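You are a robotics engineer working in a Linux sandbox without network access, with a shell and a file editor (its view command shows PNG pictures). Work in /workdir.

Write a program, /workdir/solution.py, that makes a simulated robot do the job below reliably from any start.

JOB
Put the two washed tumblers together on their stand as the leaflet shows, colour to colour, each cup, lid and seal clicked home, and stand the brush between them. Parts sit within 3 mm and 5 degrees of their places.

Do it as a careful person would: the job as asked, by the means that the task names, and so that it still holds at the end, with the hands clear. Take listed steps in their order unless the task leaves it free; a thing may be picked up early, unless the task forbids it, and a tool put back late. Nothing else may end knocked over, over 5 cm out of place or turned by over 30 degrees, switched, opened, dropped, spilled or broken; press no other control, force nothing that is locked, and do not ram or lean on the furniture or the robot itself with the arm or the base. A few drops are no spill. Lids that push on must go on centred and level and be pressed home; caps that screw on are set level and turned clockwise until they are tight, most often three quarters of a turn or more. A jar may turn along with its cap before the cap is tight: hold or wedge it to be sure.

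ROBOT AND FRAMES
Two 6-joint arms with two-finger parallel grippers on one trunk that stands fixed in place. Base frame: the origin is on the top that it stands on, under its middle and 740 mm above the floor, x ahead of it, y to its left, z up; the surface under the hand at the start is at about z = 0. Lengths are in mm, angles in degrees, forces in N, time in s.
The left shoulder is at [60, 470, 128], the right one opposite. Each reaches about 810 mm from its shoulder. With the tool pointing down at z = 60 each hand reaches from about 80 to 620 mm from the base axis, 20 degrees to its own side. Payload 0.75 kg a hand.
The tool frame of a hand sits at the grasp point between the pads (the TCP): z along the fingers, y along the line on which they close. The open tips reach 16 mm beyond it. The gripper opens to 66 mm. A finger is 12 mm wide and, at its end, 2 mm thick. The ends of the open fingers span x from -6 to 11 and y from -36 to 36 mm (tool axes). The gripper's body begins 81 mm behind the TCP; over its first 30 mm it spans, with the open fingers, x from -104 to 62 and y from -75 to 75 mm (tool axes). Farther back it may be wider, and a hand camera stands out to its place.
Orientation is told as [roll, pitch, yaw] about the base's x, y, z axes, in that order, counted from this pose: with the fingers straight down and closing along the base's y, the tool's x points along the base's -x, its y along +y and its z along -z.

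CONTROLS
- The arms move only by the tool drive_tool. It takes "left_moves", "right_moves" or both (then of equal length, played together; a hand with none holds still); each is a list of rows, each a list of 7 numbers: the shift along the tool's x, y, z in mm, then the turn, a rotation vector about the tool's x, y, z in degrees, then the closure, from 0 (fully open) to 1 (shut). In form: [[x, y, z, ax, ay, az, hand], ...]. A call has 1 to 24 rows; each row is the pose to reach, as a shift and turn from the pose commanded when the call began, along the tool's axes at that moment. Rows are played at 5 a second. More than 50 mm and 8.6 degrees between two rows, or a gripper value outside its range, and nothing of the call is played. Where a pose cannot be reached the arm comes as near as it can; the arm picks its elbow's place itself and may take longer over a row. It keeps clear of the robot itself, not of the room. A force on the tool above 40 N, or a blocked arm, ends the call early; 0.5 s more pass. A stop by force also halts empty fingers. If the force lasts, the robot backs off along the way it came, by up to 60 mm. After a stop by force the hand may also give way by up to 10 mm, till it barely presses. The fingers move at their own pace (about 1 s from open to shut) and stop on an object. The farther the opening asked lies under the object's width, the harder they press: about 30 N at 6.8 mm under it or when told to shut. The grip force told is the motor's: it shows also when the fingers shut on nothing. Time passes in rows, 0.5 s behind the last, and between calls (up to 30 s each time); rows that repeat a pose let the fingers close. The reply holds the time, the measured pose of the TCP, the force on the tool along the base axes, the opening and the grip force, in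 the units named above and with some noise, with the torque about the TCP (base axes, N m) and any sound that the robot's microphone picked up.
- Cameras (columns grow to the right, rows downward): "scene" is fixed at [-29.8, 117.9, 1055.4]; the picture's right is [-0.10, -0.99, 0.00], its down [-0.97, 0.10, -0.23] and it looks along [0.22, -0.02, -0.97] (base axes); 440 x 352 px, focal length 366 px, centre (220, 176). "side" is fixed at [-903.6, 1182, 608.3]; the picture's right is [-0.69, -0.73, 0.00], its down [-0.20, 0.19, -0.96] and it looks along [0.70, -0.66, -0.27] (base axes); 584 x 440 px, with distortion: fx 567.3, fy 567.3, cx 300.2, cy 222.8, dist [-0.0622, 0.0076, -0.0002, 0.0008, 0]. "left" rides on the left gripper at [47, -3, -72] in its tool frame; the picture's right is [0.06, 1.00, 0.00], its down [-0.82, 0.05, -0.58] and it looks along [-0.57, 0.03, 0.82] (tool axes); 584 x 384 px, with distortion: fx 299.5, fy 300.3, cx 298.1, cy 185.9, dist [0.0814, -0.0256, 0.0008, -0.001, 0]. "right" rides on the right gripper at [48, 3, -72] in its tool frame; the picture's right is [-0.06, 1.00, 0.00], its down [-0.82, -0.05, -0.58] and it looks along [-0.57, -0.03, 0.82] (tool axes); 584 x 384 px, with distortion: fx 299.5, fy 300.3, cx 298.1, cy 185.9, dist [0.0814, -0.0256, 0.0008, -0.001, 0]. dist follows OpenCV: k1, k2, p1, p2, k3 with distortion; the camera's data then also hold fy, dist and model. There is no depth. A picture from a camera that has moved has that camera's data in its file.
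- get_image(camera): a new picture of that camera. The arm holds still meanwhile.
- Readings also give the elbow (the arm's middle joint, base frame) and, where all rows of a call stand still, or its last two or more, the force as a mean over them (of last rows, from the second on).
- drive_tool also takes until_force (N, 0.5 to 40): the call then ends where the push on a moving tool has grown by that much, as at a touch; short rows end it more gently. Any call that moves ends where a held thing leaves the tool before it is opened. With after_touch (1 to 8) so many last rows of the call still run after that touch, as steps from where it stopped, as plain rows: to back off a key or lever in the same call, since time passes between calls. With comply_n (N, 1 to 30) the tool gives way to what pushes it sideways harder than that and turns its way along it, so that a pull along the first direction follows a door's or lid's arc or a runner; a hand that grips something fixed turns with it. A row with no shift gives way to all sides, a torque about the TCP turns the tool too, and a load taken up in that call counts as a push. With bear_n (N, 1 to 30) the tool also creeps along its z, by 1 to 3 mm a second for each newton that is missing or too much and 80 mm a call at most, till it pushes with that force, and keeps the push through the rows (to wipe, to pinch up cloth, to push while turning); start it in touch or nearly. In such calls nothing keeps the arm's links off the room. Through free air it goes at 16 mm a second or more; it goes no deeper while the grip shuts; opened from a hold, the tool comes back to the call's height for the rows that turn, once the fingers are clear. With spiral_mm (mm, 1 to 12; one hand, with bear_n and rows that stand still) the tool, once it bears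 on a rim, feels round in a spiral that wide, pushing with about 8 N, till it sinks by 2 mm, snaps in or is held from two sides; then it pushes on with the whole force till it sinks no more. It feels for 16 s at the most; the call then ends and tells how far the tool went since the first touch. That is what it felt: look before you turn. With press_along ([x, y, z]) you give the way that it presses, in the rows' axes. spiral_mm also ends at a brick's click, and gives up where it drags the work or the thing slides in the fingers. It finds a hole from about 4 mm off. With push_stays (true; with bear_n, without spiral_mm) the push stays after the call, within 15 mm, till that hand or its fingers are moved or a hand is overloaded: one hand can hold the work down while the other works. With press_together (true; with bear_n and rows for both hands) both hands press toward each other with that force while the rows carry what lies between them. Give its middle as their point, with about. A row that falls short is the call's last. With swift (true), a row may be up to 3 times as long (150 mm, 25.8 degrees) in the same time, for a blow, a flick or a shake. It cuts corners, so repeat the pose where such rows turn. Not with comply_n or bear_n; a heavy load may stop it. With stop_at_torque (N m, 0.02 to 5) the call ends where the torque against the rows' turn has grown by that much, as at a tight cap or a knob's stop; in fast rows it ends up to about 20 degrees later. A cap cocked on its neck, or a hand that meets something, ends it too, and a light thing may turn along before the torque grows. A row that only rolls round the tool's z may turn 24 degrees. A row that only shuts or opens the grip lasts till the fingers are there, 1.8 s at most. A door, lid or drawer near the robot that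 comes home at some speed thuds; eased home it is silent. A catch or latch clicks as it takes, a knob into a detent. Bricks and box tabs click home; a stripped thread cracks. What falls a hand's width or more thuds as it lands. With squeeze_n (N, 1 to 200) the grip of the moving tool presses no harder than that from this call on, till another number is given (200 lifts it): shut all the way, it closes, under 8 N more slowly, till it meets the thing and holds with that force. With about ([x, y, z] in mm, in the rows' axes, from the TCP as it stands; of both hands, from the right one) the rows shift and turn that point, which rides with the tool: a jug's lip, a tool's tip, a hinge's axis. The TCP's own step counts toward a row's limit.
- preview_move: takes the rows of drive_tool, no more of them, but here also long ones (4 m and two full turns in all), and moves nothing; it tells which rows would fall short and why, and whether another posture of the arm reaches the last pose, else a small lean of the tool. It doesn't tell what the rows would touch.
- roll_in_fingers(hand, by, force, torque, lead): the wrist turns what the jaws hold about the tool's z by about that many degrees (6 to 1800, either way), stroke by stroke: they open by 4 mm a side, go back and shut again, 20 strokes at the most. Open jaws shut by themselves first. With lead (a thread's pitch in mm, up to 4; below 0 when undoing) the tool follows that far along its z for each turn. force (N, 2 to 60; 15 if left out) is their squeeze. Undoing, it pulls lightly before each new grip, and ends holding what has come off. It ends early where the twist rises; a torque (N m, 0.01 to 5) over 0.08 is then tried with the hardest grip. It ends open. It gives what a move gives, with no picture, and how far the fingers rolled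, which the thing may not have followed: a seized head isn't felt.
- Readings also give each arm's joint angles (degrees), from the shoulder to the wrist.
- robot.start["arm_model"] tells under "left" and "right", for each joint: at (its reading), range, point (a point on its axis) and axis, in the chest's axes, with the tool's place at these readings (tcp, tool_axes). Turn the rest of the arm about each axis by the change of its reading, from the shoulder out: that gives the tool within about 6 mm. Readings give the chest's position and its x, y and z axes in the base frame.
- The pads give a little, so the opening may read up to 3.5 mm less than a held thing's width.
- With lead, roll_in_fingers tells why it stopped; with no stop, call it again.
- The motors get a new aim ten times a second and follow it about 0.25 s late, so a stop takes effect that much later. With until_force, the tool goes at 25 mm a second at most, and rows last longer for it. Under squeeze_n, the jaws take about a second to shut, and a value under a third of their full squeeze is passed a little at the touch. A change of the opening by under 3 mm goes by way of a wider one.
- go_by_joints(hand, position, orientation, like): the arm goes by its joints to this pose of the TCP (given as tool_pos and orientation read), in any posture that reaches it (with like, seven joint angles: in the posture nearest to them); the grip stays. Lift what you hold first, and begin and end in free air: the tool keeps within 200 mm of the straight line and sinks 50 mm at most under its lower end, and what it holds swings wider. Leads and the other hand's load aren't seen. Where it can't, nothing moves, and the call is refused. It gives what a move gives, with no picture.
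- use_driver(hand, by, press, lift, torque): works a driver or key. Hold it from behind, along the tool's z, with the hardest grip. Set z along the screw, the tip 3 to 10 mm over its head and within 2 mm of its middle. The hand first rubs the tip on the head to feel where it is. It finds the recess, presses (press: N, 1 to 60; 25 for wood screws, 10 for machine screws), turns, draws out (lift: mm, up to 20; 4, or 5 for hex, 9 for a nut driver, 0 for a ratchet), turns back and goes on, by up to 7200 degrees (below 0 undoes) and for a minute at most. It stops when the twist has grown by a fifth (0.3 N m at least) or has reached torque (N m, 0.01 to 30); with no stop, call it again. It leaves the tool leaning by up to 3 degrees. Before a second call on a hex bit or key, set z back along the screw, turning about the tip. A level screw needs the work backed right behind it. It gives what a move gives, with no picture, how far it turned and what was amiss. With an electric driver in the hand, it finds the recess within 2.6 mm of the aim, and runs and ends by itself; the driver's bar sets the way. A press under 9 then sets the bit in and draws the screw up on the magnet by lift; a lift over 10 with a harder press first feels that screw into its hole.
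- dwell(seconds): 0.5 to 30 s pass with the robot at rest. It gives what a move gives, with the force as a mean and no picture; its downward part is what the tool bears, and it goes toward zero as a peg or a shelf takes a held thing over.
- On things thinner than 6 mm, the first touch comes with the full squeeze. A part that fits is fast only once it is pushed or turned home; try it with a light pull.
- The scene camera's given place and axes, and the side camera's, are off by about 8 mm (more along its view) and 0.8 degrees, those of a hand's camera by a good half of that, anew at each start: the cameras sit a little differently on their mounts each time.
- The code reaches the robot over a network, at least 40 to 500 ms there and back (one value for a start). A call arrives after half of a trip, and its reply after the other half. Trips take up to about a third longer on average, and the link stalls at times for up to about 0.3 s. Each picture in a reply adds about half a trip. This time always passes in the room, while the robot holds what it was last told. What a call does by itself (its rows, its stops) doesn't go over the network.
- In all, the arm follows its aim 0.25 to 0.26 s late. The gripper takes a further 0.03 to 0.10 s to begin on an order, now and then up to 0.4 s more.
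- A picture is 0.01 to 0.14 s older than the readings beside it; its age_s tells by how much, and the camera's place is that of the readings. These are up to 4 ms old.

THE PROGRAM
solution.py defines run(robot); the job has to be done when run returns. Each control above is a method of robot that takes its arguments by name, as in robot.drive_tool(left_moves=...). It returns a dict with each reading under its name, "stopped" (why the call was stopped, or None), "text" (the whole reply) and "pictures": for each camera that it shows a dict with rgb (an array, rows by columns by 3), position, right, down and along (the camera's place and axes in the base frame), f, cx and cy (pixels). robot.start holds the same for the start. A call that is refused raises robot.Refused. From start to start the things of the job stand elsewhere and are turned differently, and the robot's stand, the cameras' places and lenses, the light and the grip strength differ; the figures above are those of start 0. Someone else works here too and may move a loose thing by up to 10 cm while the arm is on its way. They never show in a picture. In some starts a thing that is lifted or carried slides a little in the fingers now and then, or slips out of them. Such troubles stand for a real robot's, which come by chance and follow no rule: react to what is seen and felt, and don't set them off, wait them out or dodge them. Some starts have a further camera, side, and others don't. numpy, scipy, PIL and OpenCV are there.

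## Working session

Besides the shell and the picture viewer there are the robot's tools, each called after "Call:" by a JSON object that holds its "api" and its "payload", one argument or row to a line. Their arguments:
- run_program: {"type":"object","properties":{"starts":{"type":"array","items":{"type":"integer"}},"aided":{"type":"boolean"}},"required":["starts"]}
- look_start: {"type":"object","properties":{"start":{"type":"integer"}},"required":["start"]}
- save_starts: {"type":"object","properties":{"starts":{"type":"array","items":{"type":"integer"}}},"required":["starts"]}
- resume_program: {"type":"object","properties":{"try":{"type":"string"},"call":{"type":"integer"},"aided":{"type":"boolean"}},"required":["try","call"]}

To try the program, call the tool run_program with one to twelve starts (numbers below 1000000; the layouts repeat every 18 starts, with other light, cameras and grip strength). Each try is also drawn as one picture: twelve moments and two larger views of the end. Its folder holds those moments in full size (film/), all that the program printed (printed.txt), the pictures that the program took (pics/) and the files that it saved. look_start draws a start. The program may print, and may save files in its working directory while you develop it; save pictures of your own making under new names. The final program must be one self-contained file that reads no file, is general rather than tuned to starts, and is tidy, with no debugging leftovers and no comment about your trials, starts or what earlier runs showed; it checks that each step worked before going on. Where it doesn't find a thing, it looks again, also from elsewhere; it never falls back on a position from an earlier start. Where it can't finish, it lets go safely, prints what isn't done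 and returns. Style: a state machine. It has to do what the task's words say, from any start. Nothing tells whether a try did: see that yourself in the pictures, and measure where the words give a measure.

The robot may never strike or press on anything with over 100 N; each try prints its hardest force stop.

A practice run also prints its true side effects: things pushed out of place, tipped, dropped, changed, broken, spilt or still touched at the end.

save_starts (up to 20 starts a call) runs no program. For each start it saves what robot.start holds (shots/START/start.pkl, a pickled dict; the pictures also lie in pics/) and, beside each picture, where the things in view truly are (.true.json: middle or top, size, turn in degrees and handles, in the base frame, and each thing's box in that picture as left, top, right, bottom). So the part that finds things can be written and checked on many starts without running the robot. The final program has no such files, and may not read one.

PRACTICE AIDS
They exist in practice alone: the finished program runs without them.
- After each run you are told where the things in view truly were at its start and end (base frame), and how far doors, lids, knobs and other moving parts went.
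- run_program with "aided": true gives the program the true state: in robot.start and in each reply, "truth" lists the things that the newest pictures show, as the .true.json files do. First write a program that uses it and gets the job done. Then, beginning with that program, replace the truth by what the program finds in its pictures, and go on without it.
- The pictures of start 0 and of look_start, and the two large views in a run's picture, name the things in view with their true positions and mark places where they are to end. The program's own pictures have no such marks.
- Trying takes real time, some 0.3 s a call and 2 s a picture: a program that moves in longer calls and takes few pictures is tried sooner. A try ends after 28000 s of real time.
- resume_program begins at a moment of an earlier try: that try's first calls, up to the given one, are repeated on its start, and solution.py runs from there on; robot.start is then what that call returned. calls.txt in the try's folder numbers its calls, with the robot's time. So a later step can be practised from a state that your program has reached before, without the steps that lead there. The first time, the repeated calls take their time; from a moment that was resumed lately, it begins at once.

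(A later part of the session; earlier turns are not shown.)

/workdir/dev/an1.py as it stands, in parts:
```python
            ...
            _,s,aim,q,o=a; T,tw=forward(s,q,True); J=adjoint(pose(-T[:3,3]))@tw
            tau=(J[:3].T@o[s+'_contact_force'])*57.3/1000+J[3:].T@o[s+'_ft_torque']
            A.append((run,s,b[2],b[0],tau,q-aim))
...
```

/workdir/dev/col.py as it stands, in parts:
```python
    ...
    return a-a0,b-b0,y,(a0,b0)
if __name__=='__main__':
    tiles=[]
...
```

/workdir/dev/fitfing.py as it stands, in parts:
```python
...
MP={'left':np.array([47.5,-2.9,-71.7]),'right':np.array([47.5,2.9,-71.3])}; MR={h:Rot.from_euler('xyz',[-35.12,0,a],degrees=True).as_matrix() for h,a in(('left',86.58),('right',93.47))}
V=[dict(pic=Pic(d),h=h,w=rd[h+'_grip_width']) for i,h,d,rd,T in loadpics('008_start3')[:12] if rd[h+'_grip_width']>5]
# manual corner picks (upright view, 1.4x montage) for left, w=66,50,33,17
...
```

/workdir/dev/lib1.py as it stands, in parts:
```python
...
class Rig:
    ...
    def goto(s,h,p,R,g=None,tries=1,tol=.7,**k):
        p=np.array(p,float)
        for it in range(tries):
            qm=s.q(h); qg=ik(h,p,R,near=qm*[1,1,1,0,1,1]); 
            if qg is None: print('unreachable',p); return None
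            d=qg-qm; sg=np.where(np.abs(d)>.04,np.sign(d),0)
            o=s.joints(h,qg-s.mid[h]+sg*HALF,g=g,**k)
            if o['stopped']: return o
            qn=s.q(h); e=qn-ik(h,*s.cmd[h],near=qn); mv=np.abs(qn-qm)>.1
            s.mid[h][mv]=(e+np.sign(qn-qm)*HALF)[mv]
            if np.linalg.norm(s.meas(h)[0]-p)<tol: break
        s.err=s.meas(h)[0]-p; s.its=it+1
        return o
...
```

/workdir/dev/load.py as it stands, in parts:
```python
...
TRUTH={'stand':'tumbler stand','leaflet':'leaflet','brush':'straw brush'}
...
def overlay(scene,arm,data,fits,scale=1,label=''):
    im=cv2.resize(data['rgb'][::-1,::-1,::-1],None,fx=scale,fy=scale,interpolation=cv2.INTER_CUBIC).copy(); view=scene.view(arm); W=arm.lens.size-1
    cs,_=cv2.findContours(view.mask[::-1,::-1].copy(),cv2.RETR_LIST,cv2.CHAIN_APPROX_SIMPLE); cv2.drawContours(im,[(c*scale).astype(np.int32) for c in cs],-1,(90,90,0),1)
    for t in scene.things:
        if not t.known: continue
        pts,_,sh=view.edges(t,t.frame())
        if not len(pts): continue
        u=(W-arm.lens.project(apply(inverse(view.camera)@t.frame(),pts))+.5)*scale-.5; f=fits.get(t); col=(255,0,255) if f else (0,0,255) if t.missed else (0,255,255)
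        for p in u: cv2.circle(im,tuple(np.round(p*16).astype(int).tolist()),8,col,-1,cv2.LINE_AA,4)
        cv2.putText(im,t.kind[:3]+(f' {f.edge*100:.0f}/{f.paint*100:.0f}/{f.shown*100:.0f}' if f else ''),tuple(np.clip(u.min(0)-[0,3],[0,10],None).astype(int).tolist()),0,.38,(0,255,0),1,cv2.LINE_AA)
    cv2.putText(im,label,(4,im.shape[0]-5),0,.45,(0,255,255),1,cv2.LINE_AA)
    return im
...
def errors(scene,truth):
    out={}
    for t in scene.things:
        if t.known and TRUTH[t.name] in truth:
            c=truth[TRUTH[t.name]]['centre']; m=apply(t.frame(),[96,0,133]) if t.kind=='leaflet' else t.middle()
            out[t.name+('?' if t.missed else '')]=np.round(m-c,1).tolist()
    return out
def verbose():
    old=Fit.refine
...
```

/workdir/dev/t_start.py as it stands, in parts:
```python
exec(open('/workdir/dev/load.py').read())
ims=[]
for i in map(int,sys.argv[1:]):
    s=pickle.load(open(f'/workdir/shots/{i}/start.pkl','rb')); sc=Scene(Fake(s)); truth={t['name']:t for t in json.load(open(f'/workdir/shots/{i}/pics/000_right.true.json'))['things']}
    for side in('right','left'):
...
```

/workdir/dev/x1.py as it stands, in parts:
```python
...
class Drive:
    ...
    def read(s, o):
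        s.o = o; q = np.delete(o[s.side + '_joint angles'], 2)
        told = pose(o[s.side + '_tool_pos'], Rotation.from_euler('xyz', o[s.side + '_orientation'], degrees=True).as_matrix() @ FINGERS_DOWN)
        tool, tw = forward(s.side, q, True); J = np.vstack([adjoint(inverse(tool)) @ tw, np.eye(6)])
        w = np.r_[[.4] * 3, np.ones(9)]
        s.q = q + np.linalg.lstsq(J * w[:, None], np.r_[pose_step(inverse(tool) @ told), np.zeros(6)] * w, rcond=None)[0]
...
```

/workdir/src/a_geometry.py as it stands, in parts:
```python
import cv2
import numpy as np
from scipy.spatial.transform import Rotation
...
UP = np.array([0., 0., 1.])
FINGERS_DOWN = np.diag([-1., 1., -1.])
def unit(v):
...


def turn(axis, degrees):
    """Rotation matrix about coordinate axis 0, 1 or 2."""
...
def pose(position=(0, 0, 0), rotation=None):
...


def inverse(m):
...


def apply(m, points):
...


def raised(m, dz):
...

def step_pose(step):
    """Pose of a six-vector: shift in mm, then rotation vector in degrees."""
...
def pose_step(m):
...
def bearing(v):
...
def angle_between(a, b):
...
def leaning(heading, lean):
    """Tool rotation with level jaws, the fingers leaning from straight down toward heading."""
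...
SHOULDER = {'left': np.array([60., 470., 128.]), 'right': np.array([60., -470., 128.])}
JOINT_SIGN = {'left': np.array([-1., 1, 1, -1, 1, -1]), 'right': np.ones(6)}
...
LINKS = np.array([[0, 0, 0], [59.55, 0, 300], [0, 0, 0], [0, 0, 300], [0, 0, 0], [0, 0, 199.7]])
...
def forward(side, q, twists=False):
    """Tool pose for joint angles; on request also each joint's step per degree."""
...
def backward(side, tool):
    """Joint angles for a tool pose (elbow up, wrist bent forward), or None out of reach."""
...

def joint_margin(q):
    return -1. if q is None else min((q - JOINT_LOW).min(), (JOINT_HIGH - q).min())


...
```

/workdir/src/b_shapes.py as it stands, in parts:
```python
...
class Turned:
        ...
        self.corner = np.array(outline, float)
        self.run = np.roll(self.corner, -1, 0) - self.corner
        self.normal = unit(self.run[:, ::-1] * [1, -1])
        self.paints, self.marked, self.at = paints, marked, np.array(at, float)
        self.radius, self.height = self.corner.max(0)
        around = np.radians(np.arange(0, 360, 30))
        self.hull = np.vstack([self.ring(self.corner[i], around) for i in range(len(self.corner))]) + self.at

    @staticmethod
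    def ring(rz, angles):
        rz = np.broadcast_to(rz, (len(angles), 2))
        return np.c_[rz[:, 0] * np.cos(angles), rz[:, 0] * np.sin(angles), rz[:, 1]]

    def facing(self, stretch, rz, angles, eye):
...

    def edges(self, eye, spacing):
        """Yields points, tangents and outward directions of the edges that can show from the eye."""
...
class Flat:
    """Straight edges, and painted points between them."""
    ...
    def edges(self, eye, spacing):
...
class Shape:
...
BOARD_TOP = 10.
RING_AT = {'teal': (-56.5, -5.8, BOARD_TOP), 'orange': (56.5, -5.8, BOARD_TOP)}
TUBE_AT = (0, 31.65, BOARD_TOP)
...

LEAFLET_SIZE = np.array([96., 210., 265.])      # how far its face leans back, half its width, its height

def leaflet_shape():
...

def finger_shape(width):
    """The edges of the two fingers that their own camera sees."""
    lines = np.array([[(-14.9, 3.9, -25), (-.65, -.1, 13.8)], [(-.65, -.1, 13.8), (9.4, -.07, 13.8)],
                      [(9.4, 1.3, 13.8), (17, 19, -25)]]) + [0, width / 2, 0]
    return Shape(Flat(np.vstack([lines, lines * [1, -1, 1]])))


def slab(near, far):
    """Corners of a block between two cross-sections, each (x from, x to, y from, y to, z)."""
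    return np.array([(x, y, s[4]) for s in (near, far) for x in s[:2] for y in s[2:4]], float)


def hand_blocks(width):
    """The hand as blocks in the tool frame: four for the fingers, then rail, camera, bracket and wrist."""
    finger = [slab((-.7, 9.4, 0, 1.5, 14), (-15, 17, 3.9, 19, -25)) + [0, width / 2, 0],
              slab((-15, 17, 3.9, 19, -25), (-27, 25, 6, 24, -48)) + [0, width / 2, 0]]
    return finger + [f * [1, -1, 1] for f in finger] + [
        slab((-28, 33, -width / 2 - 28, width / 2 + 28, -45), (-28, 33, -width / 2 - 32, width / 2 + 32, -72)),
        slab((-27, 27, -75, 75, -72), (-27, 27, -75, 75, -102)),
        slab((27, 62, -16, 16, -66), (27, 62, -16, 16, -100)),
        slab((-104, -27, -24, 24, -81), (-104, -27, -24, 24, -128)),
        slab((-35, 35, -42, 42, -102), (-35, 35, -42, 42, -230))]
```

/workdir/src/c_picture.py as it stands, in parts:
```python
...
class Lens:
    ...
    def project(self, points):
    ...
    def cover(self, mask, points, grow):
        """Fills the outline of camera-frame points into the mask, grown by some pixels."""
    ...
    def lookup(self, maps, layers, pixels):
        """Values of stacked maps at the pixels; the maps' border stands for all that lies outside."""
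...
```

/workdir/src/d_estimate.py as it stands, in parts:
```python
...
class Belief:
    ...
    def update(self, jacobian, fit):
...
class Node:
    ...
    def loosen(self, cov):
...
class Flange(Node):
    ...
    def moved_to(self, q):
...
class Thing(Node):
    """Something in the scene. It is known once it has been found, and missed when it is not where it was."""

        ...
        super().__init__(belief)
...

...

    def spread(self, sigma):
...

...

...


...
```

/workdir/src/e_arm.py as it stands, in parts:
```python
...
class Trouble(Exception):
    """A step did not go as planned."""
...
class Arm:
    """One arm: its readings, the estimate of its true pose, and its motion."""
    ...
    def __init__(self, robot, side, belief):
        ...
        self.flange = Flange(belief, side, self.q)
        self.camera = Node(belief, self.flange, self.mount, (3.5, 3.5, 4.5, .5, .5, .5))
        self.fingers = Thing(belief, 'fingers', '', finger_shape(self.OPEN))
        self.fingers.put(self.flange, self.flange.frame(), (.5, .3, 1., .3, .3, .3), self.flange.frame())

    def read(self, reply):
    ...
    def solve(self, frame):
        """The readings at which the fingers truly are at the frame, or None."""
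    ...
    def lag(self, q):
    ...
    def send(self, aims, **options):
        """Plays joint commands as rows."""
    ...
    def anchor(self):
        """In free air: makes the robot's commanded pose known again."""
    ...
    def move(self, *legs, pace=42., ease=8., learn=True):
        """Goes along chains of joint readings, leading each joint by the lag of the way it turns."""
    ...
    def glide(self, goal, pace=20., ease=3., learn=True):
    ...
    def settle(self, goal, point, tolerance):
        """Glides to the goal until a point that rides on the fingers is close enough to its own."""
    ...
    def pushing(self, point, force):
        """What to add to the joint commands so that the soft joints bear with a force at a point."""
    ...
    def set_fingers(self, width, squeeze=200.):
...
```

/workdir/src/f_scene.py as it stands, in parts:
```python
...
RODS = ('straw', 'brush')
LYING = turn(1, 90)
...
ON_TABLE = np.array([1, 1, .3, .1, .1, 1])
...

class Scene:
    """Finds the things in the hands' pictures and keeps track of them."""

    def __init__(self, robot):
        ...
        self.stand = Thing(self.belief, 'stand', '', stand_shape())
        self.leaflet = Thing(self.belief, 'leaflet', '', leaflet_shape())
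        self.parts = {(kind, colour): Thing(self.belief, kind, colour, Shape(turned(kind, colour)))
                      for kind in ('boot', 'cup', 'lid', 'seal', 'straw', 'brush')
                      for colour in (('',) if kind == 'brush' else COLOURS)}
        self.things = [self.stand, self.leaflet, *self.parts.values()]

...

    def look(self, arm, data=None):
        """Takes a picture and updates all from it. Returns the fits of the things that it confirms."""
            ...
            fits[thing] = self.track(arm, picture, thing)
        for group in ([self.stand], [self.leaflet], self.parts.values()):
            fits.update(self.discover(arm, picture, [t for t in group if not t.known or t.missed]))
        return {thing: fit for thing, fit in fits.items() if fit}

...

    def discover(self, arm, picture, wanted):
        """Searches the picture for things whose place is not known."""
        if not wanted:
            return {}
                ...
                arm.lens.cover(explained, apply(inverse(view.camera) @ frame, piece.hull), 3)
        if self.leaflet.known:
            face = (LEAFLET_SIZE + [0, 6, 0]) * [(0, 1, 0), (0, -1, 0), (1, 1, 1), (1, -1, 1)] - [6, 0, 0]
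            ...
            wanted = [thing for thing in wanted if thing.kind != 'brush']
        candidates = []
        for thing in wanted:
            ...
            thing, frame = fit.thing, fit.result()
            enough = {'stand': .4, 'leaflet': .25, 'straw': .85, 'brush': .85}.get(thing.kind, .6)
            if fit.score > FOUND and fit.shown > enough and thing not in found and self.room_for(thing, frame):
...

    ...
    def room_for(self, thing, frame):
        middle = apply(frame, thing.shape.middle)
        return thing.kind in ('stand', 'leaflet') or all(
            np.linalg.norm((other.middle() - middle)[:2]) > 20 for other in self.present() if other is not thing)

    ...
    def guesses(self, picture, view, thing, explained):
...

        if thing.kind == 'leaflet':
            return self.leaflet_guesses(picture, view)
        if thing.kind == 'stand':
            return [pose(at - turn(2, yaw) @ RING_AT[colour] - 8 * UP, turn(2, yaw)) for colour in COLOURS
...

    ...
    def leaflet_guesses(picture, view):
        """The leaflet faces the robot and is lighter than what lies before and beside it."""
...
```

```bash
cd /workdir; python3 - <<'E'
p='src/b_shapes.py'; s=open(p).read()
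a=s.index("LEAFLET_SIZE ="); b=s.index("def finger_shape")
s=s[:a]+s[b:]
a=s.index("def finger_shape")
s=s[:a]+'''def finger_shape(width):
    """The edges of the two fingers that their own camera sees."""
    lines = np.array([[(-15.9, 3.9, -23), (-1.65, -.1, 15.8)], [(-1.65, -.1, 15.8), (8.4, -.07, 15.8)],
                      [(8.4, 1.3, 15.8), (16, 19, -23)]]) + [0, width / 2, 0]
    return Shape(Flat(np.vstack([lines, lines * [1, -1, 1]])))


def slab(near, far):
    """Corners of a block between two cross-sections, each (x from, x to, y from, y to, z)."""
    return np.array([(x, y, s[4]) for s in (near, far) for x in s[:2] for y in s[2:4]], float)


def hand_blocks(width):
    """The hand as blocks in the tool frame: four for the fingers, then carriage, rail, camera, bracket, wrist."""
    half = width / 2
    finger = [slab((-1.7, 8.4, 0, 1.5, 15.8), (-16, 16, 3.9, 19, -23)) + [0, half, 0],
              slab((-16, 16, 3.9, 19, -23), (-27, 25, 6, 24, -46)) + [0, half, 0]]
    return finger + [f * [1, -1, 1] for f in finger] + [
        slab((-28, 33, -half - 26, half + 26, -44), (-28, 33, -half - 32, half + 32, -72)),
        slab((-27, 27, -75, 75, -72), (-27, 27, -75, 75, -102)),
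        slab((27, 62, -16, 16, -66), (27, 62, -16, 16, -100)),
        slab((-104, -27, -24, 24, -81), (-104, -27, -24, 24, -128)),
        slab((-35, 35, -42, 42, -102), (-35, 35, -42, 42, -230))]


@functools.lru_cache
def hand_points(width):
    """Points over the hand's surface, and the berth that each should keep from things."""
    points = []
    for block in hand_blocks(width):
        corners = block.reshape(2, 2, 2, 3)
        spacing = 30 if block[0, 2] < -100 else 16
        shares = [np.linspace(0, 1, int(np.abs(np.diff(corners, axis=i)).max() / spacing) + 2) for i in range(3)]
        blend = np.einsum('ia,jb,kc,abcx->ijkx', *(np.c_[1 - s, s] for s in shares), corners)
        outer = np.ones(blend.shape[:3], bool)
        outer[1:-1, 1:-1, 1:-1] = False
        points.append(blend[outer])
    points = np.vstack(points)
    return points, np.interp(points[:, 2], [-45, 8], [8, 0])
'''
open(p,'w').write(s)
p='src/a_geometry.py'; s=open(p).read()
s=s.replace("import cv2\n","import functools\nfrom dataclasses import dataclass\n\nimport cv2\n",1)
s=s.replace('''def joint_margin(q):''','''def elbow_at(side, q):
    return SHOULDER[side] + turn(2, q[0] * JOINT_SIGN[side][0]) @ turn(1, q[1]) @ LINKS[1]


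def joint_margin(q):''')
open(p,'w').write(s)
p='src/e_arm.py'; s=open(p).read()
s=s.replace("(3.5, 3.5, 4.5, .5, .5, .5)","(3.2, 3.2, 5.5, .5, .5, .5)").replace("(.5, .3, 1., .3, .3, .3)","(.8, .3, .8, .3, .3, .3)")
open(p,'w').write(s)
p='src/f_scene.py'; s=open(p).read()
s=s[:s.index("    @staticmethod\n    def leaflet_guesses")].rstrip()+"\n"
s=s.replace('''class Scene:
''','''class Leaflet:
    """The leaflet stands facing the robot like a tent; it is lighter than what lies before and beside it."""
    BACK, HALF, HEIGHT = 96., 210., 265.
    PLACES = np.mgrid[280:680:6, -280:281:12, :1].reshape(3, -1).T
    YAWS = range(-12, 13, 3)

    def __init__(self):
        self.merit, self.frame = np.zeros((len(self.YAWS), len(self.PLACES))), None

    def weigh(self, picture, view):
        foot = [[(4, y, 12), (-12, y, 0)] for y in range(-195, 196, 30)]
        sides = [[(z * self.BACK / self.HEIGHT, side * (self.HALF - inset), z) for inset in (10, -14)]
                 for side in (1, -1) for z in (25, 60, 95)]
        maps = np.array([np.log(cv2.GaussianBlur(picture.light, (0, 0), 1)), view.mask == 0])
        for merit, yaw in zip(self.merit, self.YAWS):
            pairs = np.array(foot + sides) @ turn(2, yaw).T + self.PLACES[:, None, None]
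            pixels = picture.lens.project(apply(inverse(view.camera), pairs))
            light, shown = (picture.lens.lookup(maps, layer, pixels) for layer in (0, 1))
            merit += (np.clip(light[..., 0] - light[..., 1] - .1, -.3, .3) * shown.min(2)).sum(1)
        if self.merit.max() > 1.5:
            yaw, place = np.nonzero(self.merit > .95 * self.merit.max())
            self.frame = pose(self.PLACES[place].mean(0), turn(2, np.array(self.YAWS)[yaw].mean()))

    def face(self):
        corners = np.array([(-12, self.HALF + 12, 0), (self.BACK, self.HALF + 12, self.HEIGHT)])
        return apply(self.frame, np.vstack([corners, corners * [1, -1, 1]]))

    def distance(self, points):
        x, y, z = apply(inverse(self.frame), points).T
        before = (z * self.BACK - x * self.HEIGHT) / np.hypot(self.BACK, self.HEIGHT)
        return np.max([before - 5, np.abs(y) - self.HALF - 12, z - self.HEIGHT], 0)


class Scene:
''')
s=s.replace("        self.leaflet = Thing(self.belief, 'leaflet', '', leaflet_shape())\n","        self.leaflet = Leaflet()\n")
s=s.replace("[self.stand, self.leaflet, *self.parts.values()]","[self.stand, *self.parts.values()]")
s=s.replace("def look(self, arm, data=None):","def look(self, arm, data=None, surveying=False):")
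s=s.replace('''        for group in ([self.stand], [self.leaflet], self.parts.values()):
            fits.update(self.discover(arm, picture, [t for t in group if not t.known or t.missed]))
''','''        fits.update(self.discover(arm, picture, [self.stand]))
        if surveying:
            self.leaflet.weigh(picture, self.view(arm))
        fits.update(self.discover(arm, picture, self.parts.values()))
''')
s=s.replace('''    def discover(self, arm, picture, wanted):
        """Searches the picture for things whose place is not known."""
''','''    def discover(self, arm, picture, things):
        """Searches the picture for those of the things whose place is not known."""
        wanted = [thing for thing in things if not thing.known or thing.missed]
''')
a=s.index("        if self.leaflet.known:"); b=s.index("        candidates = []")
s=s[:a]+'''        if self.leaflet.frame is not None:
            arm.lens.cover(explained, apply(inverse(view.camera), self.leaflet.face()), 3)
'''+s[b:]
s=s.replace("'leaflet': .25, ","").replace("thing.kind in ('stand', 'leaflet') or all(","thing is self.stand or all(")
s=s.replace('''        if thing.kind == 'leaflet':
            return self.leaflet_guesses(picture, view)
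''','')
open(p,'w').write(s)
E
cat > src/g_plan.py <<'E'


# ---------------------------------------------------------------- planning

@dataclass
class Handling:
    """How a kind of part is taken and where it goes."""
    support: str        # the kind that it goes into
    seat: float         # its height on that support
    entry: float        # how deep it goes in
    tips: float         # height of the fingertips on the part
    width: float        # its width there
    opening: float
    press: float        # force that brings it home
    clicks: bool


HANDLING = {
    'boot': Handling('stand', 0., 12.4, 16., 59., 66., 6., False),
    'cup': Handling('boot', 4.3, 25.7, 86., 58., 66., 30., True),
    'lid': Handling('cup', 96.35, 8.65, 10., 59., 66., 30., True),
    'seal': Handling('lid', 14.05, 7.85, 9.8, 27., 46., 25., True),
    'straw': Handling('seal', -106.4, 125.4, 150., 8., 28., 0., False),
    'brush': Handling('stand', 0., 45.8, 152., 9., 28., 0., False),
}
PAD = np.array([3.4, 0, 11])        # where the fingers bear on a part, in their frame
HOVER = 22.                         # gap over a part or a seat at which the hand looks once more
FIXED = [(0, 0, 45, 1000)] + [(*at[:2], 85, 170) for at in SHOULDER.values()]       # mast and arm bases
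WALL = 720.


def grip_frame(part, heading, lean):
    """The fingers' frame in the part's own frame."""
    drop = 4.8 * np.cos(np.radians(lean)) + 5 * abs(np.sin(np.radians(lean)))
    return pose(UP * (HANDLING[part.kind].tips + drop), leaning(heading, lean)) @ pose(-PAD)


def upright(frame):
    return frame[2, 2] > .7


def awkwardness(q):
    return np.inf if q is None else 40 / (joint_margin(q) + 2) + abs(q[3]) / 40 + abs(q[5]) / 60


@dataclass
class Plan:
    cost: float
    arm: Arm
    lean: float
    pick_heading: float
    end_over: bool          # a straw is taken by its other end
    place_heading: float
    spot: np.ndarray = None     # where the part is set down for the other arm, if it is


class Room:
    """The things as upright cylinders, for keeping a hand and its load clear of them."""

    def __init__(self, scene, without=(), other=None):
        rows = list(FIXED)
        for thing in scene.things:
            if not thing.known or thing in without or any(thing is arm.held for arm in scene.arms.values()):
                continue
            frame, shape = thing.frame(), thing.shape
            if thing.kind == 'stand':
                rows += [(*apply(frame, (x, 0, 0))[:2], 48, BOARD_TOP + 12.4) for x in (-56, 0, 56)]
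                rows.append((*apply(frame, TUBE_AT)[:2], 10.2, shape.height))
            elif frame[2, 2] > .98:
                rows.append((*thing.middle()[:2], shape.radius + 2 * (thing.parent is None), frame[2, 3] + shape.height))
            else:
                axis = apply(frame, np.outer(np.linspace(0, shape.height, int(shape.height / 20) + 2), UP))
                rows += [(x, y, max(shape.radius, 15), z + shape.radius) for x, y, z in axis]
        self.cylinders, self.leaflet = np.array(rows, float), scene.leaflet
        self.capsules = [] if other is None else self.arm_capsules(*other)

    @staticmethod
    def arm_capsules(arm, q):
        frame, elbow = arm.frame(q), elbow_at(arm.side, q)
        wrist = apply(frame, (0, 0, -200))
        hand = [((0, 0, -200), (0, 0, -20), 50), ((0, -50, -85), (0, 50, -85), 45), ((40, 0, -90), (-80, 0, -105), 42)]
        return [(SHOULDER[arm.side], elbow, 55), (elbow, wrist, 55)] + [(*apply(frame, (a, b)), r) for a, b, r in hand]

    def distance(self, points):
        middle = points.mean(0)
        reach = np.linalg.norm(points - middle, axis=1).max() + 50
        x, y, radius, top = self.cylinders[np.hypot(*(self.cylinders[:, :2] - middle[:2]).T) - self.cylinders[:, 2] < reach].T
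        beside, above = np.hypot(points[:, :1] - x, points[:, 1:2] - y) - radius, points[:, 2:] - top
        gaps = np.where((beside > 0) & (above > 0), np.hypot(beside, above), np.maximum(beside, above))
        gaps = [gaps.min(1, initial=200), points[:, 2], WALL - points[:, 0]]
        if self.leaflet.frame is not None:
            gaps.append(self.leaflet.distance(points))
        for a, b, radius in self.capsules:
            along = np.clip((points - a) @ (b - a) / ((b - a) @ (b - a)), 0, 1)
            gaps.append(np.linalg.norm(points - a - along[:, None] * (b - a), axis=1) - radius - 15)
        return np.min(gaps, 0)

    def gaps(self, arm, q, width, load=None):
        """Spare room of the arm at readings q: of the fingertips and load, and of all the rest."""
        frame = arm.frame(q)
        points, berth = hand_points(round(width))
        forearm = np.linspace(apply(frame, (0, 0, -200)), elbow_at(arm.side, q), 7)
        load = np.zeros((0, 3)) if load is None else load
        berth = np.r_[berth, np.zeros(len(load)), np.full(7, 45)]
        spare = self.distance(np.vstack([apply(frame, np.vstack([points, load])), forearm])) - berth
        return spare[berth < 2].min(), spare[berth >= 2].min()


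class Planner:
    def __init__(self, scene):
        self.scene = scene

    def support(self, part):
        kind = HANDLING[part.kind].support
        return self.scene.stand if kind == 'stand' else self.scene.parts[kind, part.colour]

    def seat(self, part):
        """Where the part belongs."""
        at = {'boot': RING_AT.get(part.colour), 'brush': TUBE_AT}.get(part.kind, UP * HANDLING[part.kind].seat)
        frame = self.support(part).frame()
        if part.kind == 'straw':
            return pose(apply(frame, UP * 10) + at - UP * 10)
        return pose(apply(frame, at))

    @staticmethod
    def pick_frame(part, heading, lean, end_over):
        frame = part.frame()
        if upright(frame):
            return pose(frame[:3, 3]) @ grip_frame(part, heading, lean)
        along = frame[:3, 2] * (-1 if end_over else 1)
        lying = pose(part.middle() - along * part.shape.height / 2, turn(2, bearing(along)) @ LYING)
        hand = lying @ grip_frame(part, heading, lean)
        return raised(hand, max(0, 1.5 - apply(hand, hand_blocks(0)[0][:4])[:, 2].min()))

    @staticmethod
    def cheapest(room, arm, options, rise, width):
        """Of (key, hand frame) options, the handiest that has room there and on the way up: its cost and key."""
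        ranked = []
        for key, frame in options:
            low = arm.solve(raised(frame, -3))
            high = None if low is None else arm.solve(raised(frame, rise))
            if high is not None:
                ranked.append(((awkwardness(low) + awkwardness(high)) / 2, key, frame, high))
        best = np.inf, None
        for cost, key, frame, high in sorted(ranked, key=lambda option: option[0]):
            if cost >= best[0]:
                break
            tips, body = room.gaps(arm, arm.solve(frame), width)
            if tips > -1 and body > 0 and min(room.gaps(arm, high, width)) > 3:
                best = min(best, (cost + 30 / (min(body, 25) + 3) - 1, key))
        return best

    def best_pick(self, room, arm, part, lean):
        if upright(part.frame()):
            keys = [(heading, False) for heading in range(-180, 180, 15)]
        else:
            keys = [(0 if lean > 0 else 180, end_over) for end_over in {False, part.kind == 'straw'}]
        options = [(key, self.pick_frame(part, key[0], lean, key[1])) for key in keys]
        return self.cheapest(room, arm, options, self.pick_rise(part), HANDLING[part.kind].opening)

    @staticmethod
    def pick_rise(part):
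        return HOVER + (part.shape.height - HANDLING[part.kind].tips if upright(part.frame()) else 12)

    def best_place(self, room, arm, part, lean, seat, entry):
        options = [(heading, seat @ grip_frame(part, heading, lean)) for heading in range(-180, 180, 15)]
        return self.cheapest(room, arm, options, entry + HOVER, HANDLING[part.kind].opening)

    @staticmethod
    def leans(part):
        """The leans to hold a part at, with their costs."""
        if part.kind in RODS:
            return [(lean, (lean < 0) + abs(abs(lean) - 55) / 25) for lean in (-90, -70, -55, -40, 40, 55, 70, 80, 90, 100)]
        return [(lean, (lean / 18) ** 2) for lean in (-20, -10, 0, 10, 20, 28, 35, 42)]

    def plan(self, part):
        """The best way to get the part to its seat: at once, or by way of a spot that both arms reach."""
        room, seat = Room(self.scene, [part]), self.seat(part)
        picks, places, plans = {}, {}, []
        for arm in self.scene.arms.values():
            for lean, cost in self.leans(part):
                picks[arm, lean] = pick = self.best_pick(room, arm, part, lean)
                places[arm, lean] = place = self.best_place(room, arm, part, lean, seat, HANDLING[part.kind].entry)
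                if pick[1] is not None and place[1] is not None:
                    plans.append(Plan(cost + pick[0] + place[0], arm, lean, *pick[1], place[1]))
        if min((plan.cost for plan in plans), default=np.inf) > 18 and part.kind not in RODS:
            plans += self.relays(room, part, picks, places)
        if not plans:
            raise Trouble(f'no hand can take the {part.name} to its place')
        return min(plans, key=lambda plan: plan.cost)

    def relays(self, room, part, picks, places):
        def handiest(costs, arm):
            return min((cost + costs[arm, lean][0], lean) for lean, cost in self.leans(part))

        spots = np.mgrid[140:421:20, -260:261:20, 3:4].reshape(3, -1).T
        bare = Room(self.scene, [part])
        bare.cylinders[:, 3] = 1000
        free = np.minimum(bare.distance(spots + UP * 60) - part.shape.radius, 30)
        plans = []
        for giver in self.scene.arms.values():
            taker = self.scene.other(giver)
            (pick_cost, lean), (place_cost, taker_lean) = handiest(picks, giver), handiest(places, taker)
            if np.isfinite(pick_cost + place_cost):
                far = np.max([np.linalg.norm(spots - at, axis=1) for at in SHOULDER.values()], 0)
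                for spot in [spots[i] * [1, 1, 0] for i in np.argsort(far - 4 * free) if free[i] > 15][:12]:
                    taken = self.best_place(room, taker, part, taker_lean, pose(spot), 15)[0]
                    for given_lean, cost in self.leans(part):
                        pick = picks[giver, given_lean]
                        if np.isfinite(taken + pick[0]) and lean <= given_lean <= lean + 20:
                            given, heading = self.best_place(room, giver, part, given_lean, pose(spot), 15)
                            if heading is not None:
                                total = 4 + cost + pick[0] + place_cost + (given + taken) / 2
                                plans.append(Plan(total, giver, given_lean, *pick[1], heading, spot))
                    if len(plans) > 4:
                        break
        return plans

    def watch_post(self, arm, target, watched, busy=()):
        """Readings from which the arm sees the (thing, frame) pairs best, out of the way of the other's busy poses."""
        scene, other = self.scene, self.scene.other(arm)
        rooms = [Room(scene, other=(other, q)) for q in (other.q, *busy)]
        ranked = [(np.linalg.norm(arm.camera.frame()[:3, 3] - target) / 100 - .5, arm.q)]
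        for swing in (0, -20, 20, -40, 40):
            heading = bearing(target - SHOULDER[arm.side]) + swing
            for distance in (230, 290, 360, 440):
                for slope, aside in ((20, 30), (32, 28), (45, 20), (60, 17)):
                    eye = target - turn(2, heading) @ turn(1, slope) @ [distance, 0, 0]
                    q = arm.solve(pose(eye, leaning(heading, 90 - slope - aside)) @ pose(-arm.camera.local[:3, 3]))
                    if q is not None:
                        ranked.append((distance / 100 + awkwardness(q) / 10 + abs(slope - 32) / 60, q))
        best = np.inf, None
        for cost, q in sorted(ranked, key=lambda option: option[0]):
            if cost >= best[0]:
                break
            if min(min(room.gaps(arm, q, arm.width)) for room in rooms) > 30:
                view = scene.view(arm, arm.frame(q), other.frame(busy[-1]) if busy else None)
                cost += 5 * (1 - np.mean([view.edges(thing, frame)[2] for thing, frame in watched]))
                best = min(best, (cost, q), key=lambda option: option[0])
        return best[1]

    def route(self, arm, goal):
        """Legs of joint readings that take the arm and its load clear of everything to the goal."""
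        room = Room(self.scene, other=(self.scene.other(arm), self.scene.other(arm).q))
        load = None
        if arm.held:
            shape = arm.held.shape
            axis = np.outer(np.linspace(0, shape.height, 14), UP)
            load = apply(arm.held.local, np.vstack([shape.hull, axis]))
        loose = [thing.shape.height for thing in self.scene.things if thing.parent is None and thing.kind not in RODS]
        floor = 0 if arm.held else max(loose) + 20

        def spare(q):
            return np.array([min(room.gaps(arm, q, arm.width, load)), arm.frame(q)[2, 3] - 16])

        def exits(q):
            frame = arm.frame(q)
            inward = unit((SHOULDER[arm.side] - frame[:3, 3]) * [1, 1, 0])
            found = [arm.solve(pose(UP * up + inward * back) @ frame)
                     for up, back in ((35, 0), (70, 0), (70, 40), (110, 0), (110, 80), (160, 0), (160, 120), (230, 160))]
            return [q] + [x for x in found if x is not None]

        def length(a, b):
            return np.abs((a - b) * [8, 8, 6, 3, 3, 2]).max()

        ends = [(arm.frame(q)[:3, 3], spare(q)) for q in (arm.q, goal)]

        def clear(a, b):
            for share in sorted(np.linspace(0, 1, int(length(a, b) / 18) + 2), key=lambda s: abs(s - .5)):
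                q = a + (b - a) * share
                at = arm.frame(q)[:3, 3]
                needed = np.min([[22, floor]] + [had - 4 + np.hypot(*(at - end)[:2]) * np.array([.25, .8])
                                                 for end, had in ends], 0)
                if (spare(q) < needed).any():
                    return False
            return True

        outs, ins = ([x for x in exits(q) if clear(q, x)] for q in (arm.q, goal))
        for a, b in sorted(((a, b) for a in outs for b in ins),
                           key=lambda ab: length(arm.q, ab[0]) + length(*ab) + length(ab[1], goal)):
            if clear(a, b):
                return [[q] for before, q in zip((arm.q, a, b), (a, b, goal)) if q is not before]
        raise Trouble(f'no clear way for the {arm.side} hand')
E
cat > src/h_job.py <<'E'


# ----------------------------------------------------------------- the job

SURVEY = ((0, 270), (28, 270), (52, 290), (72, 280))        # degrees toward the middle, mm from the shoulder
TRIES = 7


def lookout(arm, swing, distance, height=250., lean=-8.):
    heading = swing * -np.sign(SHOULDER[arm.side][1])
    return arm.solve(pose(SHOULDER[arm.side] * [1, 1, 0] + turn(2, heading) @ [distance, 0, height], leaning(heading, lean)))


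class Job:
    """The state machine. Each state does one step and returns the next state."""

    def __init__(self, robot):
        self.robot, self.scene = robot, Scene(robot)
        self.planner = Planner(self.scene)
        self.todo = list(self.scene.parts.values())
        self.tries = dict.fromkeys(self.todo, 0)
        self.part = self.plan = self.arm = self.watcher = None

    def run(self):
        state = self.survey
        while state:
            try:
                state = state()
            except (Trouble, self.robot.Refused) as trouble:
                print(f'{self.part.name if self.part else "survey"}: {trouble}')
                state = self.recover

    # -- helpers

    def travel(self, arm, goal):
        if goal is None:
            raise Trouble(f'the {arm.side} hand cannot reach its goal')
        arm.anchor()
        if np.abs(goal - arm.q).max() > .05:
            arm.move(*self.planner.route(arm, goal))

    @property
    def handling(self):
        return HANDLING[self.part.kind]

    def pick_frame(self):
        return self.planner.pick_frame(self.part, self.plan.pick_heading, self.plan.lean, self.plan.end_over)

    def destination(self):
        """Where the part is to go, and how deep it enters there."""
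        if self.plan.spot is not None:
            return pose(self.plan.spot), 0.
        return self.planner.seat(self.part), self.handling.entry

    def place_frame(self, height):
        """The fingers' frame that holds the part upright at a height over its destination."""
        seat = self.destination()[0]
        rotation = leaning(self.plan.place_heading, self.plan.lean)
        axis = rotation @ self.part.local[:3, 2]
        rotation = Rotation.from_rotvec(unit(np.cross(axis, UP)) * angle_between(axis, UP), degrees=True).as_matrix() @ rotation
        return pose(seat[:3, 3] + UP * height, rotation) @ pose(-self.part.local[:3, 3])

    def height(self):
        return self.arm.frame()[2] @ self.part.local[:, 3] - self.destination()[0][2, 3]

    def look_both(self):
        return {**self.scene.look(self.arm), **self.scene.look(self.watcher)}

    def pad(self):
        return self.arm.frame() @ pose(PAD)

    # -- states

    def survey(self):
        for arm in self.scene.arms.values():
            self.scene.look(arm, self.robot.start['pictures'][arm.side], surveying=True)
        for arm in self.scene.arms.values():
            for swing, distance in SURVEY[::-1]:
                self.travel(arm, lookout(arm, swing, distance))
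                self.scene.look(arm, surveying=True)
        return self.choose

    def choose(self):
        if not self.todo:
            return self.finish
        self.part = self.todo[0]
        self.tries[self.part] += 1
        if self.tries[self.part] > TRIES:
            return self.finish
        present = self.scene.present()
        return self.prepare if self.part in present and self.scene.stand in present else self.search

    def search(self):
        for arm in self.scene.arms.values():
            for swing, distance in SURVEY:
                self.travel(arm, lookout(arm, swing, distance))
                self.scene.look(arm)
            self.travel(arm, lookout(arm, *SURVEY[0]))
        return self.choose

    def prepare(self):
        """Plans the move, and posts the other hand's camera where it sees the part go in."""
        self.plan = self.planner.plan(self.part)
        self.arm, self.watcher = self.plan.arm, self.scene.other(self.plan.arm)
        seat, entry = self.destination()
        placed = seat @ grip_frame(self.part, self.plan.place_heading, self.plan.lean)
        busy = [self.arm.solve(frame) for frame in (self.pick_frame(), placed, raised(placed, entry + 5))]
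        watched = [(self.part, raised(seat, entry + 5))]
        if self.plan.spot is None:
            watched.append((self.planner.support(self.part), self.planner.support(self.part).frame()))
        post = self.planner.watch_post(self.watcher, seat[:3, 3] + UP * entry, watched, busy)
        self.travel(self.watcher, lookout(self.watcher, *SURVEY[0]) if post is None else post)
        if self.watcher.closure:
            self.watcher.set_fingers(Arm.OPEN)
        return self.approach

    def approach(self):
        arm, part = self.arm, self.part
        if abs(arm.width - self.handling.opening) > 2:
            arm.set_fingers(self.handling.opening)
        expected = part.middle()
        self.travel(arm, arm.solve(raised(self.pick_frame(), self.planner.pick_rise(part))))
        if part not in self.scene.look(arm):
            part.missed = True
            raise Trouble('it is not where it was')
        return self.grasp if np.linalg.norm(part.middle() - expected) < 12 else self.choose

    def grasp(self):
        arm, part, goal = self.arm, self.part, self.pick_frame()
        rise = self.planner.pick_rise(part)
        arm.settle(raised(goal, rise - HOVER + 6), PAD, (1.2, 1.2, 3))
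        arm.settle(goal, PAD, (2, 2, 1.3))
        arm.set_fingers(0)
        if not -5 < arm.width - self.handling.width < 2:
            arm.set_fingers(self.handling.opening)
            arm.glide(raised(goal, rise))
            raise Trouble('the fingers did not close on it')
        frame = part.frame()
        if self.plan.end_over:
            frame = frame @ pose(UP * part.shape.height, turn(1, 180))
        off_centre = (inverse(arm.frame()) @ frame @ [0, 0, self.handling.tips, 1])[1]
        frame = pose(-off_centre * arm.frame()[:3, 1]) @ frame
        arm.flange.moved_to(arm.q)
        part.put(arm.fingers, frame, (2, .6, 2, 1.5, 3, 1.5), self.pad())
        arm.held = part
        arm.glide(raised(goal, rise), ease=6)
        return self.carry

    def carry(self):
        self.travel(self.arm, self.arm.solve(self.place_frame(self.destination()[1] + HOVER - 6)))
        return self.aim

    def aim(self):
        """Measures the part in the fingers and its seat, and brings the one just over the other."""
        self.part.loosen(self.part.spread((1.5, .3, 1.5, .7, 2, .7)))
        if self.part not in self.look_both():
            raise Trouble('it does not show in the fingers')
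        entry = self.destination()[1]
        self.arm.glide(self.place_frame(entry + 9))
        if self.part.kind in RODS:
            self.scene.look(self.watcher)
        self.arm.settle(self.place_frame(entry + 4), self.part.local[:3, 3], (.8, .8, 2.5))
        return self.insert

    def insert(self):
        arm, entry = self.arm, self.destination()[1]
        arm.heard = ''
        for depth in (3, 8, 14, 22, 35, 60, 95, 200):
            height = max(entry - depth, 0)
            arm.glide(self.place_frame(height), pace=10, learn=False)
            if self.height() > max(height + 4, 7):
                arm.glide(self.place_frame(entry + HOVER - 6))
                raise Trouble('it does not go in')
            if height == 0:
                break
        self.bear(self.handling.press if self.plan.spot is None else 4)
        return self.release

    def bear(self, force):
        arm = self.arm
        rest, point = arm.aim, apply(arm.frame(), PAD)
        for push in np.arange(force, 0, -6)[::-1]:
            arm.send([rest + arm.pushing(point, -UP * push)])
        arm.send([arm.q - arm.lag(arm.q).mean(0)])

    def release(self):
        arm, part = self.arm, self.part
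        arm.flange.moved_to(arm.q)
        frame = part.frame()
        arm.held = None
        arm.set_fingers(self.handling.opening)
        seat = self.destination()[0]
        if self.plan.spot is None:
            part.put(self.planner.support(part), raised(seat, np.clip(frame[2, 3] - seat[2, 3], 0, 4)), (1, 1, 2, 1.5, 1.5, 0))
            self.scene.stand.loosen(self.scene.stand.spread((1, 1, 0, 0, 0, .5)))
        else:
            part.put(None, seat, ON_TABLE * [3, 3, 1, 1, 1, 0])
        arm.glide(raised(arm.frame(), part.shape.height - self.handling.tips + HOVER), ease=6)
        return self.check

    def check(self):
        self.look_both()
        if self.plan.spot is None:
            self.todo.remove(self.part)
        return self.choose

    def recover(self):
        if self.part and self.tries[self.part] < TRIES and self.arm and self.arm.held:
            self.tries[self.part] += 1
            return self.aim
        return self.choose if self.part and not (self.arm and self.arm.held) else None

    def finish(self):
        for arm in self.scene.arms.values():
            self.travel(arm, lookout(arm, *SURVEY[0]))
        print('Not done: ' + ', '.join(part.name for part in self.todo) if self.todo else 'All parts are in place.')


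def run(robot):
    Job(robot).run()
E
cat > dev/mock.py <<'E'
"""kinematic mock robot with perfect perception: tests planning on the 18 layouts"""
exec(open('/workdir/dev/load.py').read())
class Refused(Exception): pass
class Mock:
    Refused=Refused
    def __init__(s,start):
        s.start=start; s.cmd={h:forward(h,np.delete(start[h+'_joint angles'],2)) for h in SHOULDER}; s.w={h:66. for h in SHOULDER}; s.t=0; s.calls=0; s.pics=0
    def reply(s):
        o=dict(stopped=None,text='click',clock=s.t); s.calls+=1
        for h,T in s.cmd.items():
            q=backward(h,T); assert q is not None,'unreachable'
            o.update({h+'_tool_pos':T[:3,3].tolist(),h+'_orientation':Rotation.from_matrix(T[:3,:3]@FINGERS_DOWN).as_euler('xyz',degrees=True).tolist(),h+'_joint angles':np.insert(q,2,0).tolist(),h+'_grip_width':s.w[h],h+'_contact_force':[0,0,0]})
        return o
    def drive_tool(s,left_moves=None,right_moves=None,**k):
        for h,rows in(('left',left_moves),('right',right_moves)):
            if rows:
                P=[np.eye(4)]+[step_pose(np.array(r[:6])) for r in rows]
                for a,b in zip(P,P[1:]):
                    d=pose_step(inverse(a)@b); assert np.linalg.norm(d[:3])<=50 and np.linalg.norm(d[3:])<=8.6,d
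                s.cmd[h]=s.cmd[h]@P[-1]; s.w[h]=66*(1-rows[-1][6]); s.t+=.2*len(rows)+.7
                if rows[-1][6]==1: s.w[h]=s.job.handling.width-1
        return s.reply()
    def go_by_joints(s,hand,position,orientation,like=None):
        s.cmd[hand]=pose(position,Rotation.from_euler('xyz',orientation,degrees=True).as_matrix()@FINGERS_DOWN); s.t+=1; return s.reply()
def setup(i,jit=0):
    s=pickle.load(open(f'/workdir/shots/{i}/start.pkl','rb')); T={t['name']:t for t in json.load(open(f'/workdir/shots/{i}/pics/000_right.true.json'))['things']}
    m=Mock(s); job=m.job=Job(m); sc=job.scene
    for t in sc.things:
        d=T[TRUTH[t.name]]; c=np.array(d['centre'])
        if t.kind in RODS: R=turn(2,d['yaw']+90)@LYING; f=pose(c-R@t.shape.middle,R)
        else: f=pose(c*[1,1,0],turn(2,d['yaw']))
        t.put(None,f,[0]*6)
    d=T['leaflet']; R=turn(2,d['yaw']+90); sc.leaflet.frame=pose(np.array(d['centre'])*[1,1,0]-R@[96,0,0],R)
    def look(arm,data=None,surveying=False):
        m.pics+=1; arm.flange.moved_to(arm.q); return {t:True for t in sc.present()}
    sc.look=look
    return m,job
if __name__=='__main__':
    Arm.lag=lambda s,q:np.zeros((2,6)); Arm.GIVE=Arm.GIVE*0
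    for i in map(int,sys.argv[1:]):
        m,job=setup(i); t0=time.time(); out=[]; old=job.planner.plan; ow=job.planner.watch_post
        def plan(part):
            p=old(part); out.append(f'{part.colour[:1]}{part.kind[:2]}:{p.arm.side[0].upper()}{p.lean}({p.cost:.0f})'+('>' if p.spot is not None else '')); return p
        def wp(*a):
            q=ow(*a)
            if q is None: out.append('NOPOST')
            return q
        job.planner.plan=plan; job.planner.watch_post=wp; job.run(); print(i,' '.join(out),f'| sim {m.t:.0f}s calls {m.calls} pics {m.pics} cpu {time.time()-t0:.0f}',flush=True)
E
sed -i 's/^    for t in scene.things:\n        if not t.known: continue//' dev/load.py
python3 - <<'E'
p='/workdir/dev/load.py'; s=open(p).read()
s=s.replace("    cv2.putText(im,label","    if scene.leaflet.frame is not None:\n        f=apply(inverse(view.camera),scene.leaflet.face()[[0,1,3,2]])\n        for a,b in zip(f,np.roll(f,1,0)):\n            P=np.linspace(a,b,40); P=P[P[:,2]>30]\n            for p in (W-arm.lens.project(P))*scale: cv2.circle(im,tuple(np.clip(p,-99,9999).astype(int).tolist()),1,(255,255,0),-1)\n    cv2.putText(im,label")
s=s.replace("    return out\n","    if scene.leaflet.frame is not None and 'leaflet' in truth: out['leaflet']=np.round(apply(scene.leaflet.frame,[96,0,133])-truth['leaflet']['centre']).tolist()\n    return out\n")
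open(p,'w').write(s)
E
export OMP_NUM_THREADS=1; (timeout 550 python3 dev/mock.py 0 1 2 3 4 5 6 7 8 > /tmp/m1.txt 2>&1 &  timeout 550 python3 dev/mock.py 9 10 11 12 13 14 15 16 17 >/tmp/m2.txt 2>&1; wait); cat /tmp/m1.txt /tmp/m2.txt | uniq -c | cut -c1-250
```

```text
      7 teal boot: no clear way for the left hand
      1 Not done: teal boot, orange boot, teal cup, orange cup, teal lid, orange lid, teal seal, orange seal, teal straw, orange straw, brush
      1 0 tbo:L10(5) tbo:L10(5) tbo:L10(5) tbo:L10(5) tbo:L10(5) tbo:L10(5) tbo:L10(5) | sim 29s calls 12 pics 10 cpu 7
      1 brush: no clear way for the right hand
      1 All parts are in place.
      1 1 tbo:L0(3) obo:R10(4) tcu:L0(2) ocu:L10(2) tli:L0(2) oli:R10(3) tse:L0(2) ose:R10(3) tst:R70(8) ost:R80(8) br:R55(6) | sim 368s calls 230 pics 68 cpu 15
      1 teal boot: no clear way for the right hand
      1 All parts are in place.
      1 2 tbo:R0(3) obo:R10(5) tcu:L20(4) ocu:R28(7) NOPOST tli:L10(4) oli:R0(2) tse:L10(4) ose:R0(3) tst:R80(8) ost:R80(8) br:R70(8) | sim 364s calls 229 pics 68 cpu 15
      1 All parts are in place.
      1 3 tbo:R10(6) obo:R0(3) tcu:L20(4) ocu:L42(14) tli:L20(5) oli:R10(2) tse:L20(5) ose:R0(2) tst:R80(8) ost:R80(8) br:R70(7) | sim 376s calls 232 pics 68 cpu 14
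      7 teal lid: no clear way for the right hand
      1 Not done: teal lid, orange lid, teal seal, orange seal, teal straw, orange straw, brush
      1 4 tbo:R0(3) obo:R0(3) tcu:R10(3) ocu:L42(16) tli:R20(5) tli:R20(5) tli:R20(5) tli:R20(5) tli:R20(5) tli:R20(5) tli:R20(5) | sim 146s calls 89 pics 30 cpu 10
      1 teal lid: no clear way for the right hand
      7 teal seal: no clear way for the right hand
      1 Not done: teal seal, orange seal, teal straw, orange straw, brush
      1 5 tbo:R0(2) obo:L0(9)> obo:R0(4) tcu:R10(3) ocu:L42(12) tli:R28(7) oli:R10(3) tse:R28(7) tse:R28(7) tse:R28(7) tse:R28(7) tse:R28(7) tse:R28(7) tse:R28(7) | sim 233s calls 144 pics 45 cpu 14
      1 brush: no clear way for the right hand
      1 All parts are in place.
      1 6 tbo:R0(3) obo:L0(3) tcu:L20(6) ocu:L0(3) tli:L28(8) oli:R0(3) tse:L28(10) ose:R0(3) tst:R70(9) ost:R70(10) br:R55(6) | sim 378s calls 233 pics 68 cpu 14
      1 /workdir/src/e_arm.py:74: UserWarning: Gimbal lock detected. Setting third angle to zero since it is not possible to uniquely determine all angles.
      1   reply = self.robot.drive_tool(**{self.side + '_moves': rows}, **options)
      1 All parts are in place.
      1 7 tbo:R-10(4) obo:L35(15) tcu:R10(3) ocu:L35(12) tli:R10(3) oli:R10(4) tse:L20(5) ose:R-10(7) tst:R70(8) ost:R-90(10) br:R55(6) | sim 390s calls 234 pics 68 cpu 15
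      7 orange boot: no clear way for the right hand
      1 Not done: orange boot, teal cup, orange cup, teal lid, orange lid, teal seal, orange seal, teal straw, orange straw, brush
      1 8 tbo:R0(3) obo:R20(9) obo:R20(9) obo:R20(9) obo:R20(9) obo:R20(9) obo:R20(9) obo:R20(9) | sim 61s calls 29 pics 15 cpu 7
      1 brush: no clear way for the right hand
      1 All parts are in place.
      1 9 tbo:R0(3) obo:R0(2) tcu:L10(4) ocu:L35(11) tli:L10(4) oli:R0(4) tse:L10(4) ose:R0(3) tst:R80(8) ost:R80(8) br:R55(7) | sim 368s calls 229 pics 68 cpu 15
      7 teal lid: no clear way for the right hand
      1 Not done: teal lid, orange lid, teal seal, orange seal, teal straw, orange straw, brush
      1 10 tbo:R-10(3) obo:R0(3) tcu:R20(4) ocu:L28(6) tli:R20(5) tli:R20(5) tli:R20(5) tli:R20(5) tli:R20(5) tli:R20(5) tli:R20(5) | sim 144s calls 89 pics 30 cpu 10
      1 All parts are in place.
      1 11 tbo:R0(3) obo:R10(4) tcu:R35(8) ocu:L20(4) tli:R20(4) oli:R20(5) tse:L35(10) ose:R20(6) tst:R70(8) ost:R70(9) br:R55(5) | sim 363s calls 230 pics 68 cpu 15
      7 teal lid: no clear way for the right hand
      1 Not done: teal lid, orange lid, teal seal, orange seal, teal straw, orange straw, brush
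      1 12 tbo:R0(2) obo:L20(9) tcu:L20(4) ocu:L20(5) tli:R10(3) tli:R10(3) tli:R10(3) tli:R10(3) tli:R10(3) tli:R10(3) tli:R10(3) | sim 145s calls 89 pics 30 cpu 10
      1 teal boot: no clear way for the right hand
      1 All parts are in place.
      1 13 tbo:R0(3) obo:R20(7) tcu:L10(3) ocu:L35(11) tli:L10(3) oli:R0(3) tse:L10(4) ose:R0(3) tst:R70(8) ost:R70(9) br:R55(6) | sim 367s calls 230 pics 68 cpu 14
      1 teal lid: no clear way for the right hand
      1 All parts are in place.
      1 14 tbo:R0(4) obo:L0(3) tcu:L35(8) ocu:L10(3) tli:R28(9) oli:R20(5) tse:L35(10) ose:R20(5) tst:R70(8) ost:R70(8) br:R55(5) | sim 372s calls 231 pics 68 cpu 14
      7 teal lid: no clear way for the right hand
      1 Not done: teal lid, orange lid, teal seal, orange seal, teal straw, orange straw, brush
      1 15 tbo:R0(3) obo:R0(3) tcu:R35(8) ocu:L28(6) tli:R28(7) tli:R28(7) tli:R28(7) tli:R28(7) tli:R28(7) tli:R28(7) tli:R28(7) | sim 145s calls 89 pics 30 cpu 9
      1 All parts are in place.
      1 16 tbo:L10(5) obo:L-10(4) tcu:L10(3) ocu:L0(2) tli:L10(4) oli:R10(3) tse:L10(5) ose:R0(4) tst:R70(9) ost:R55(8) br:R55(6) | sim 375s calls 232 pics 68 cpu 14
      1 All parts are in place.
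      1 17 tbo:R10(3) obo:R-20(9) tcu:L10(3) ocu:L20(4) tli:L10(3) oli:R10(4) tse:L10(3) ose:R20(6) tst:R70(8) ost:R80(8) br:R55(7) | sim 376s calls 235 pics 68 cpu 14
```

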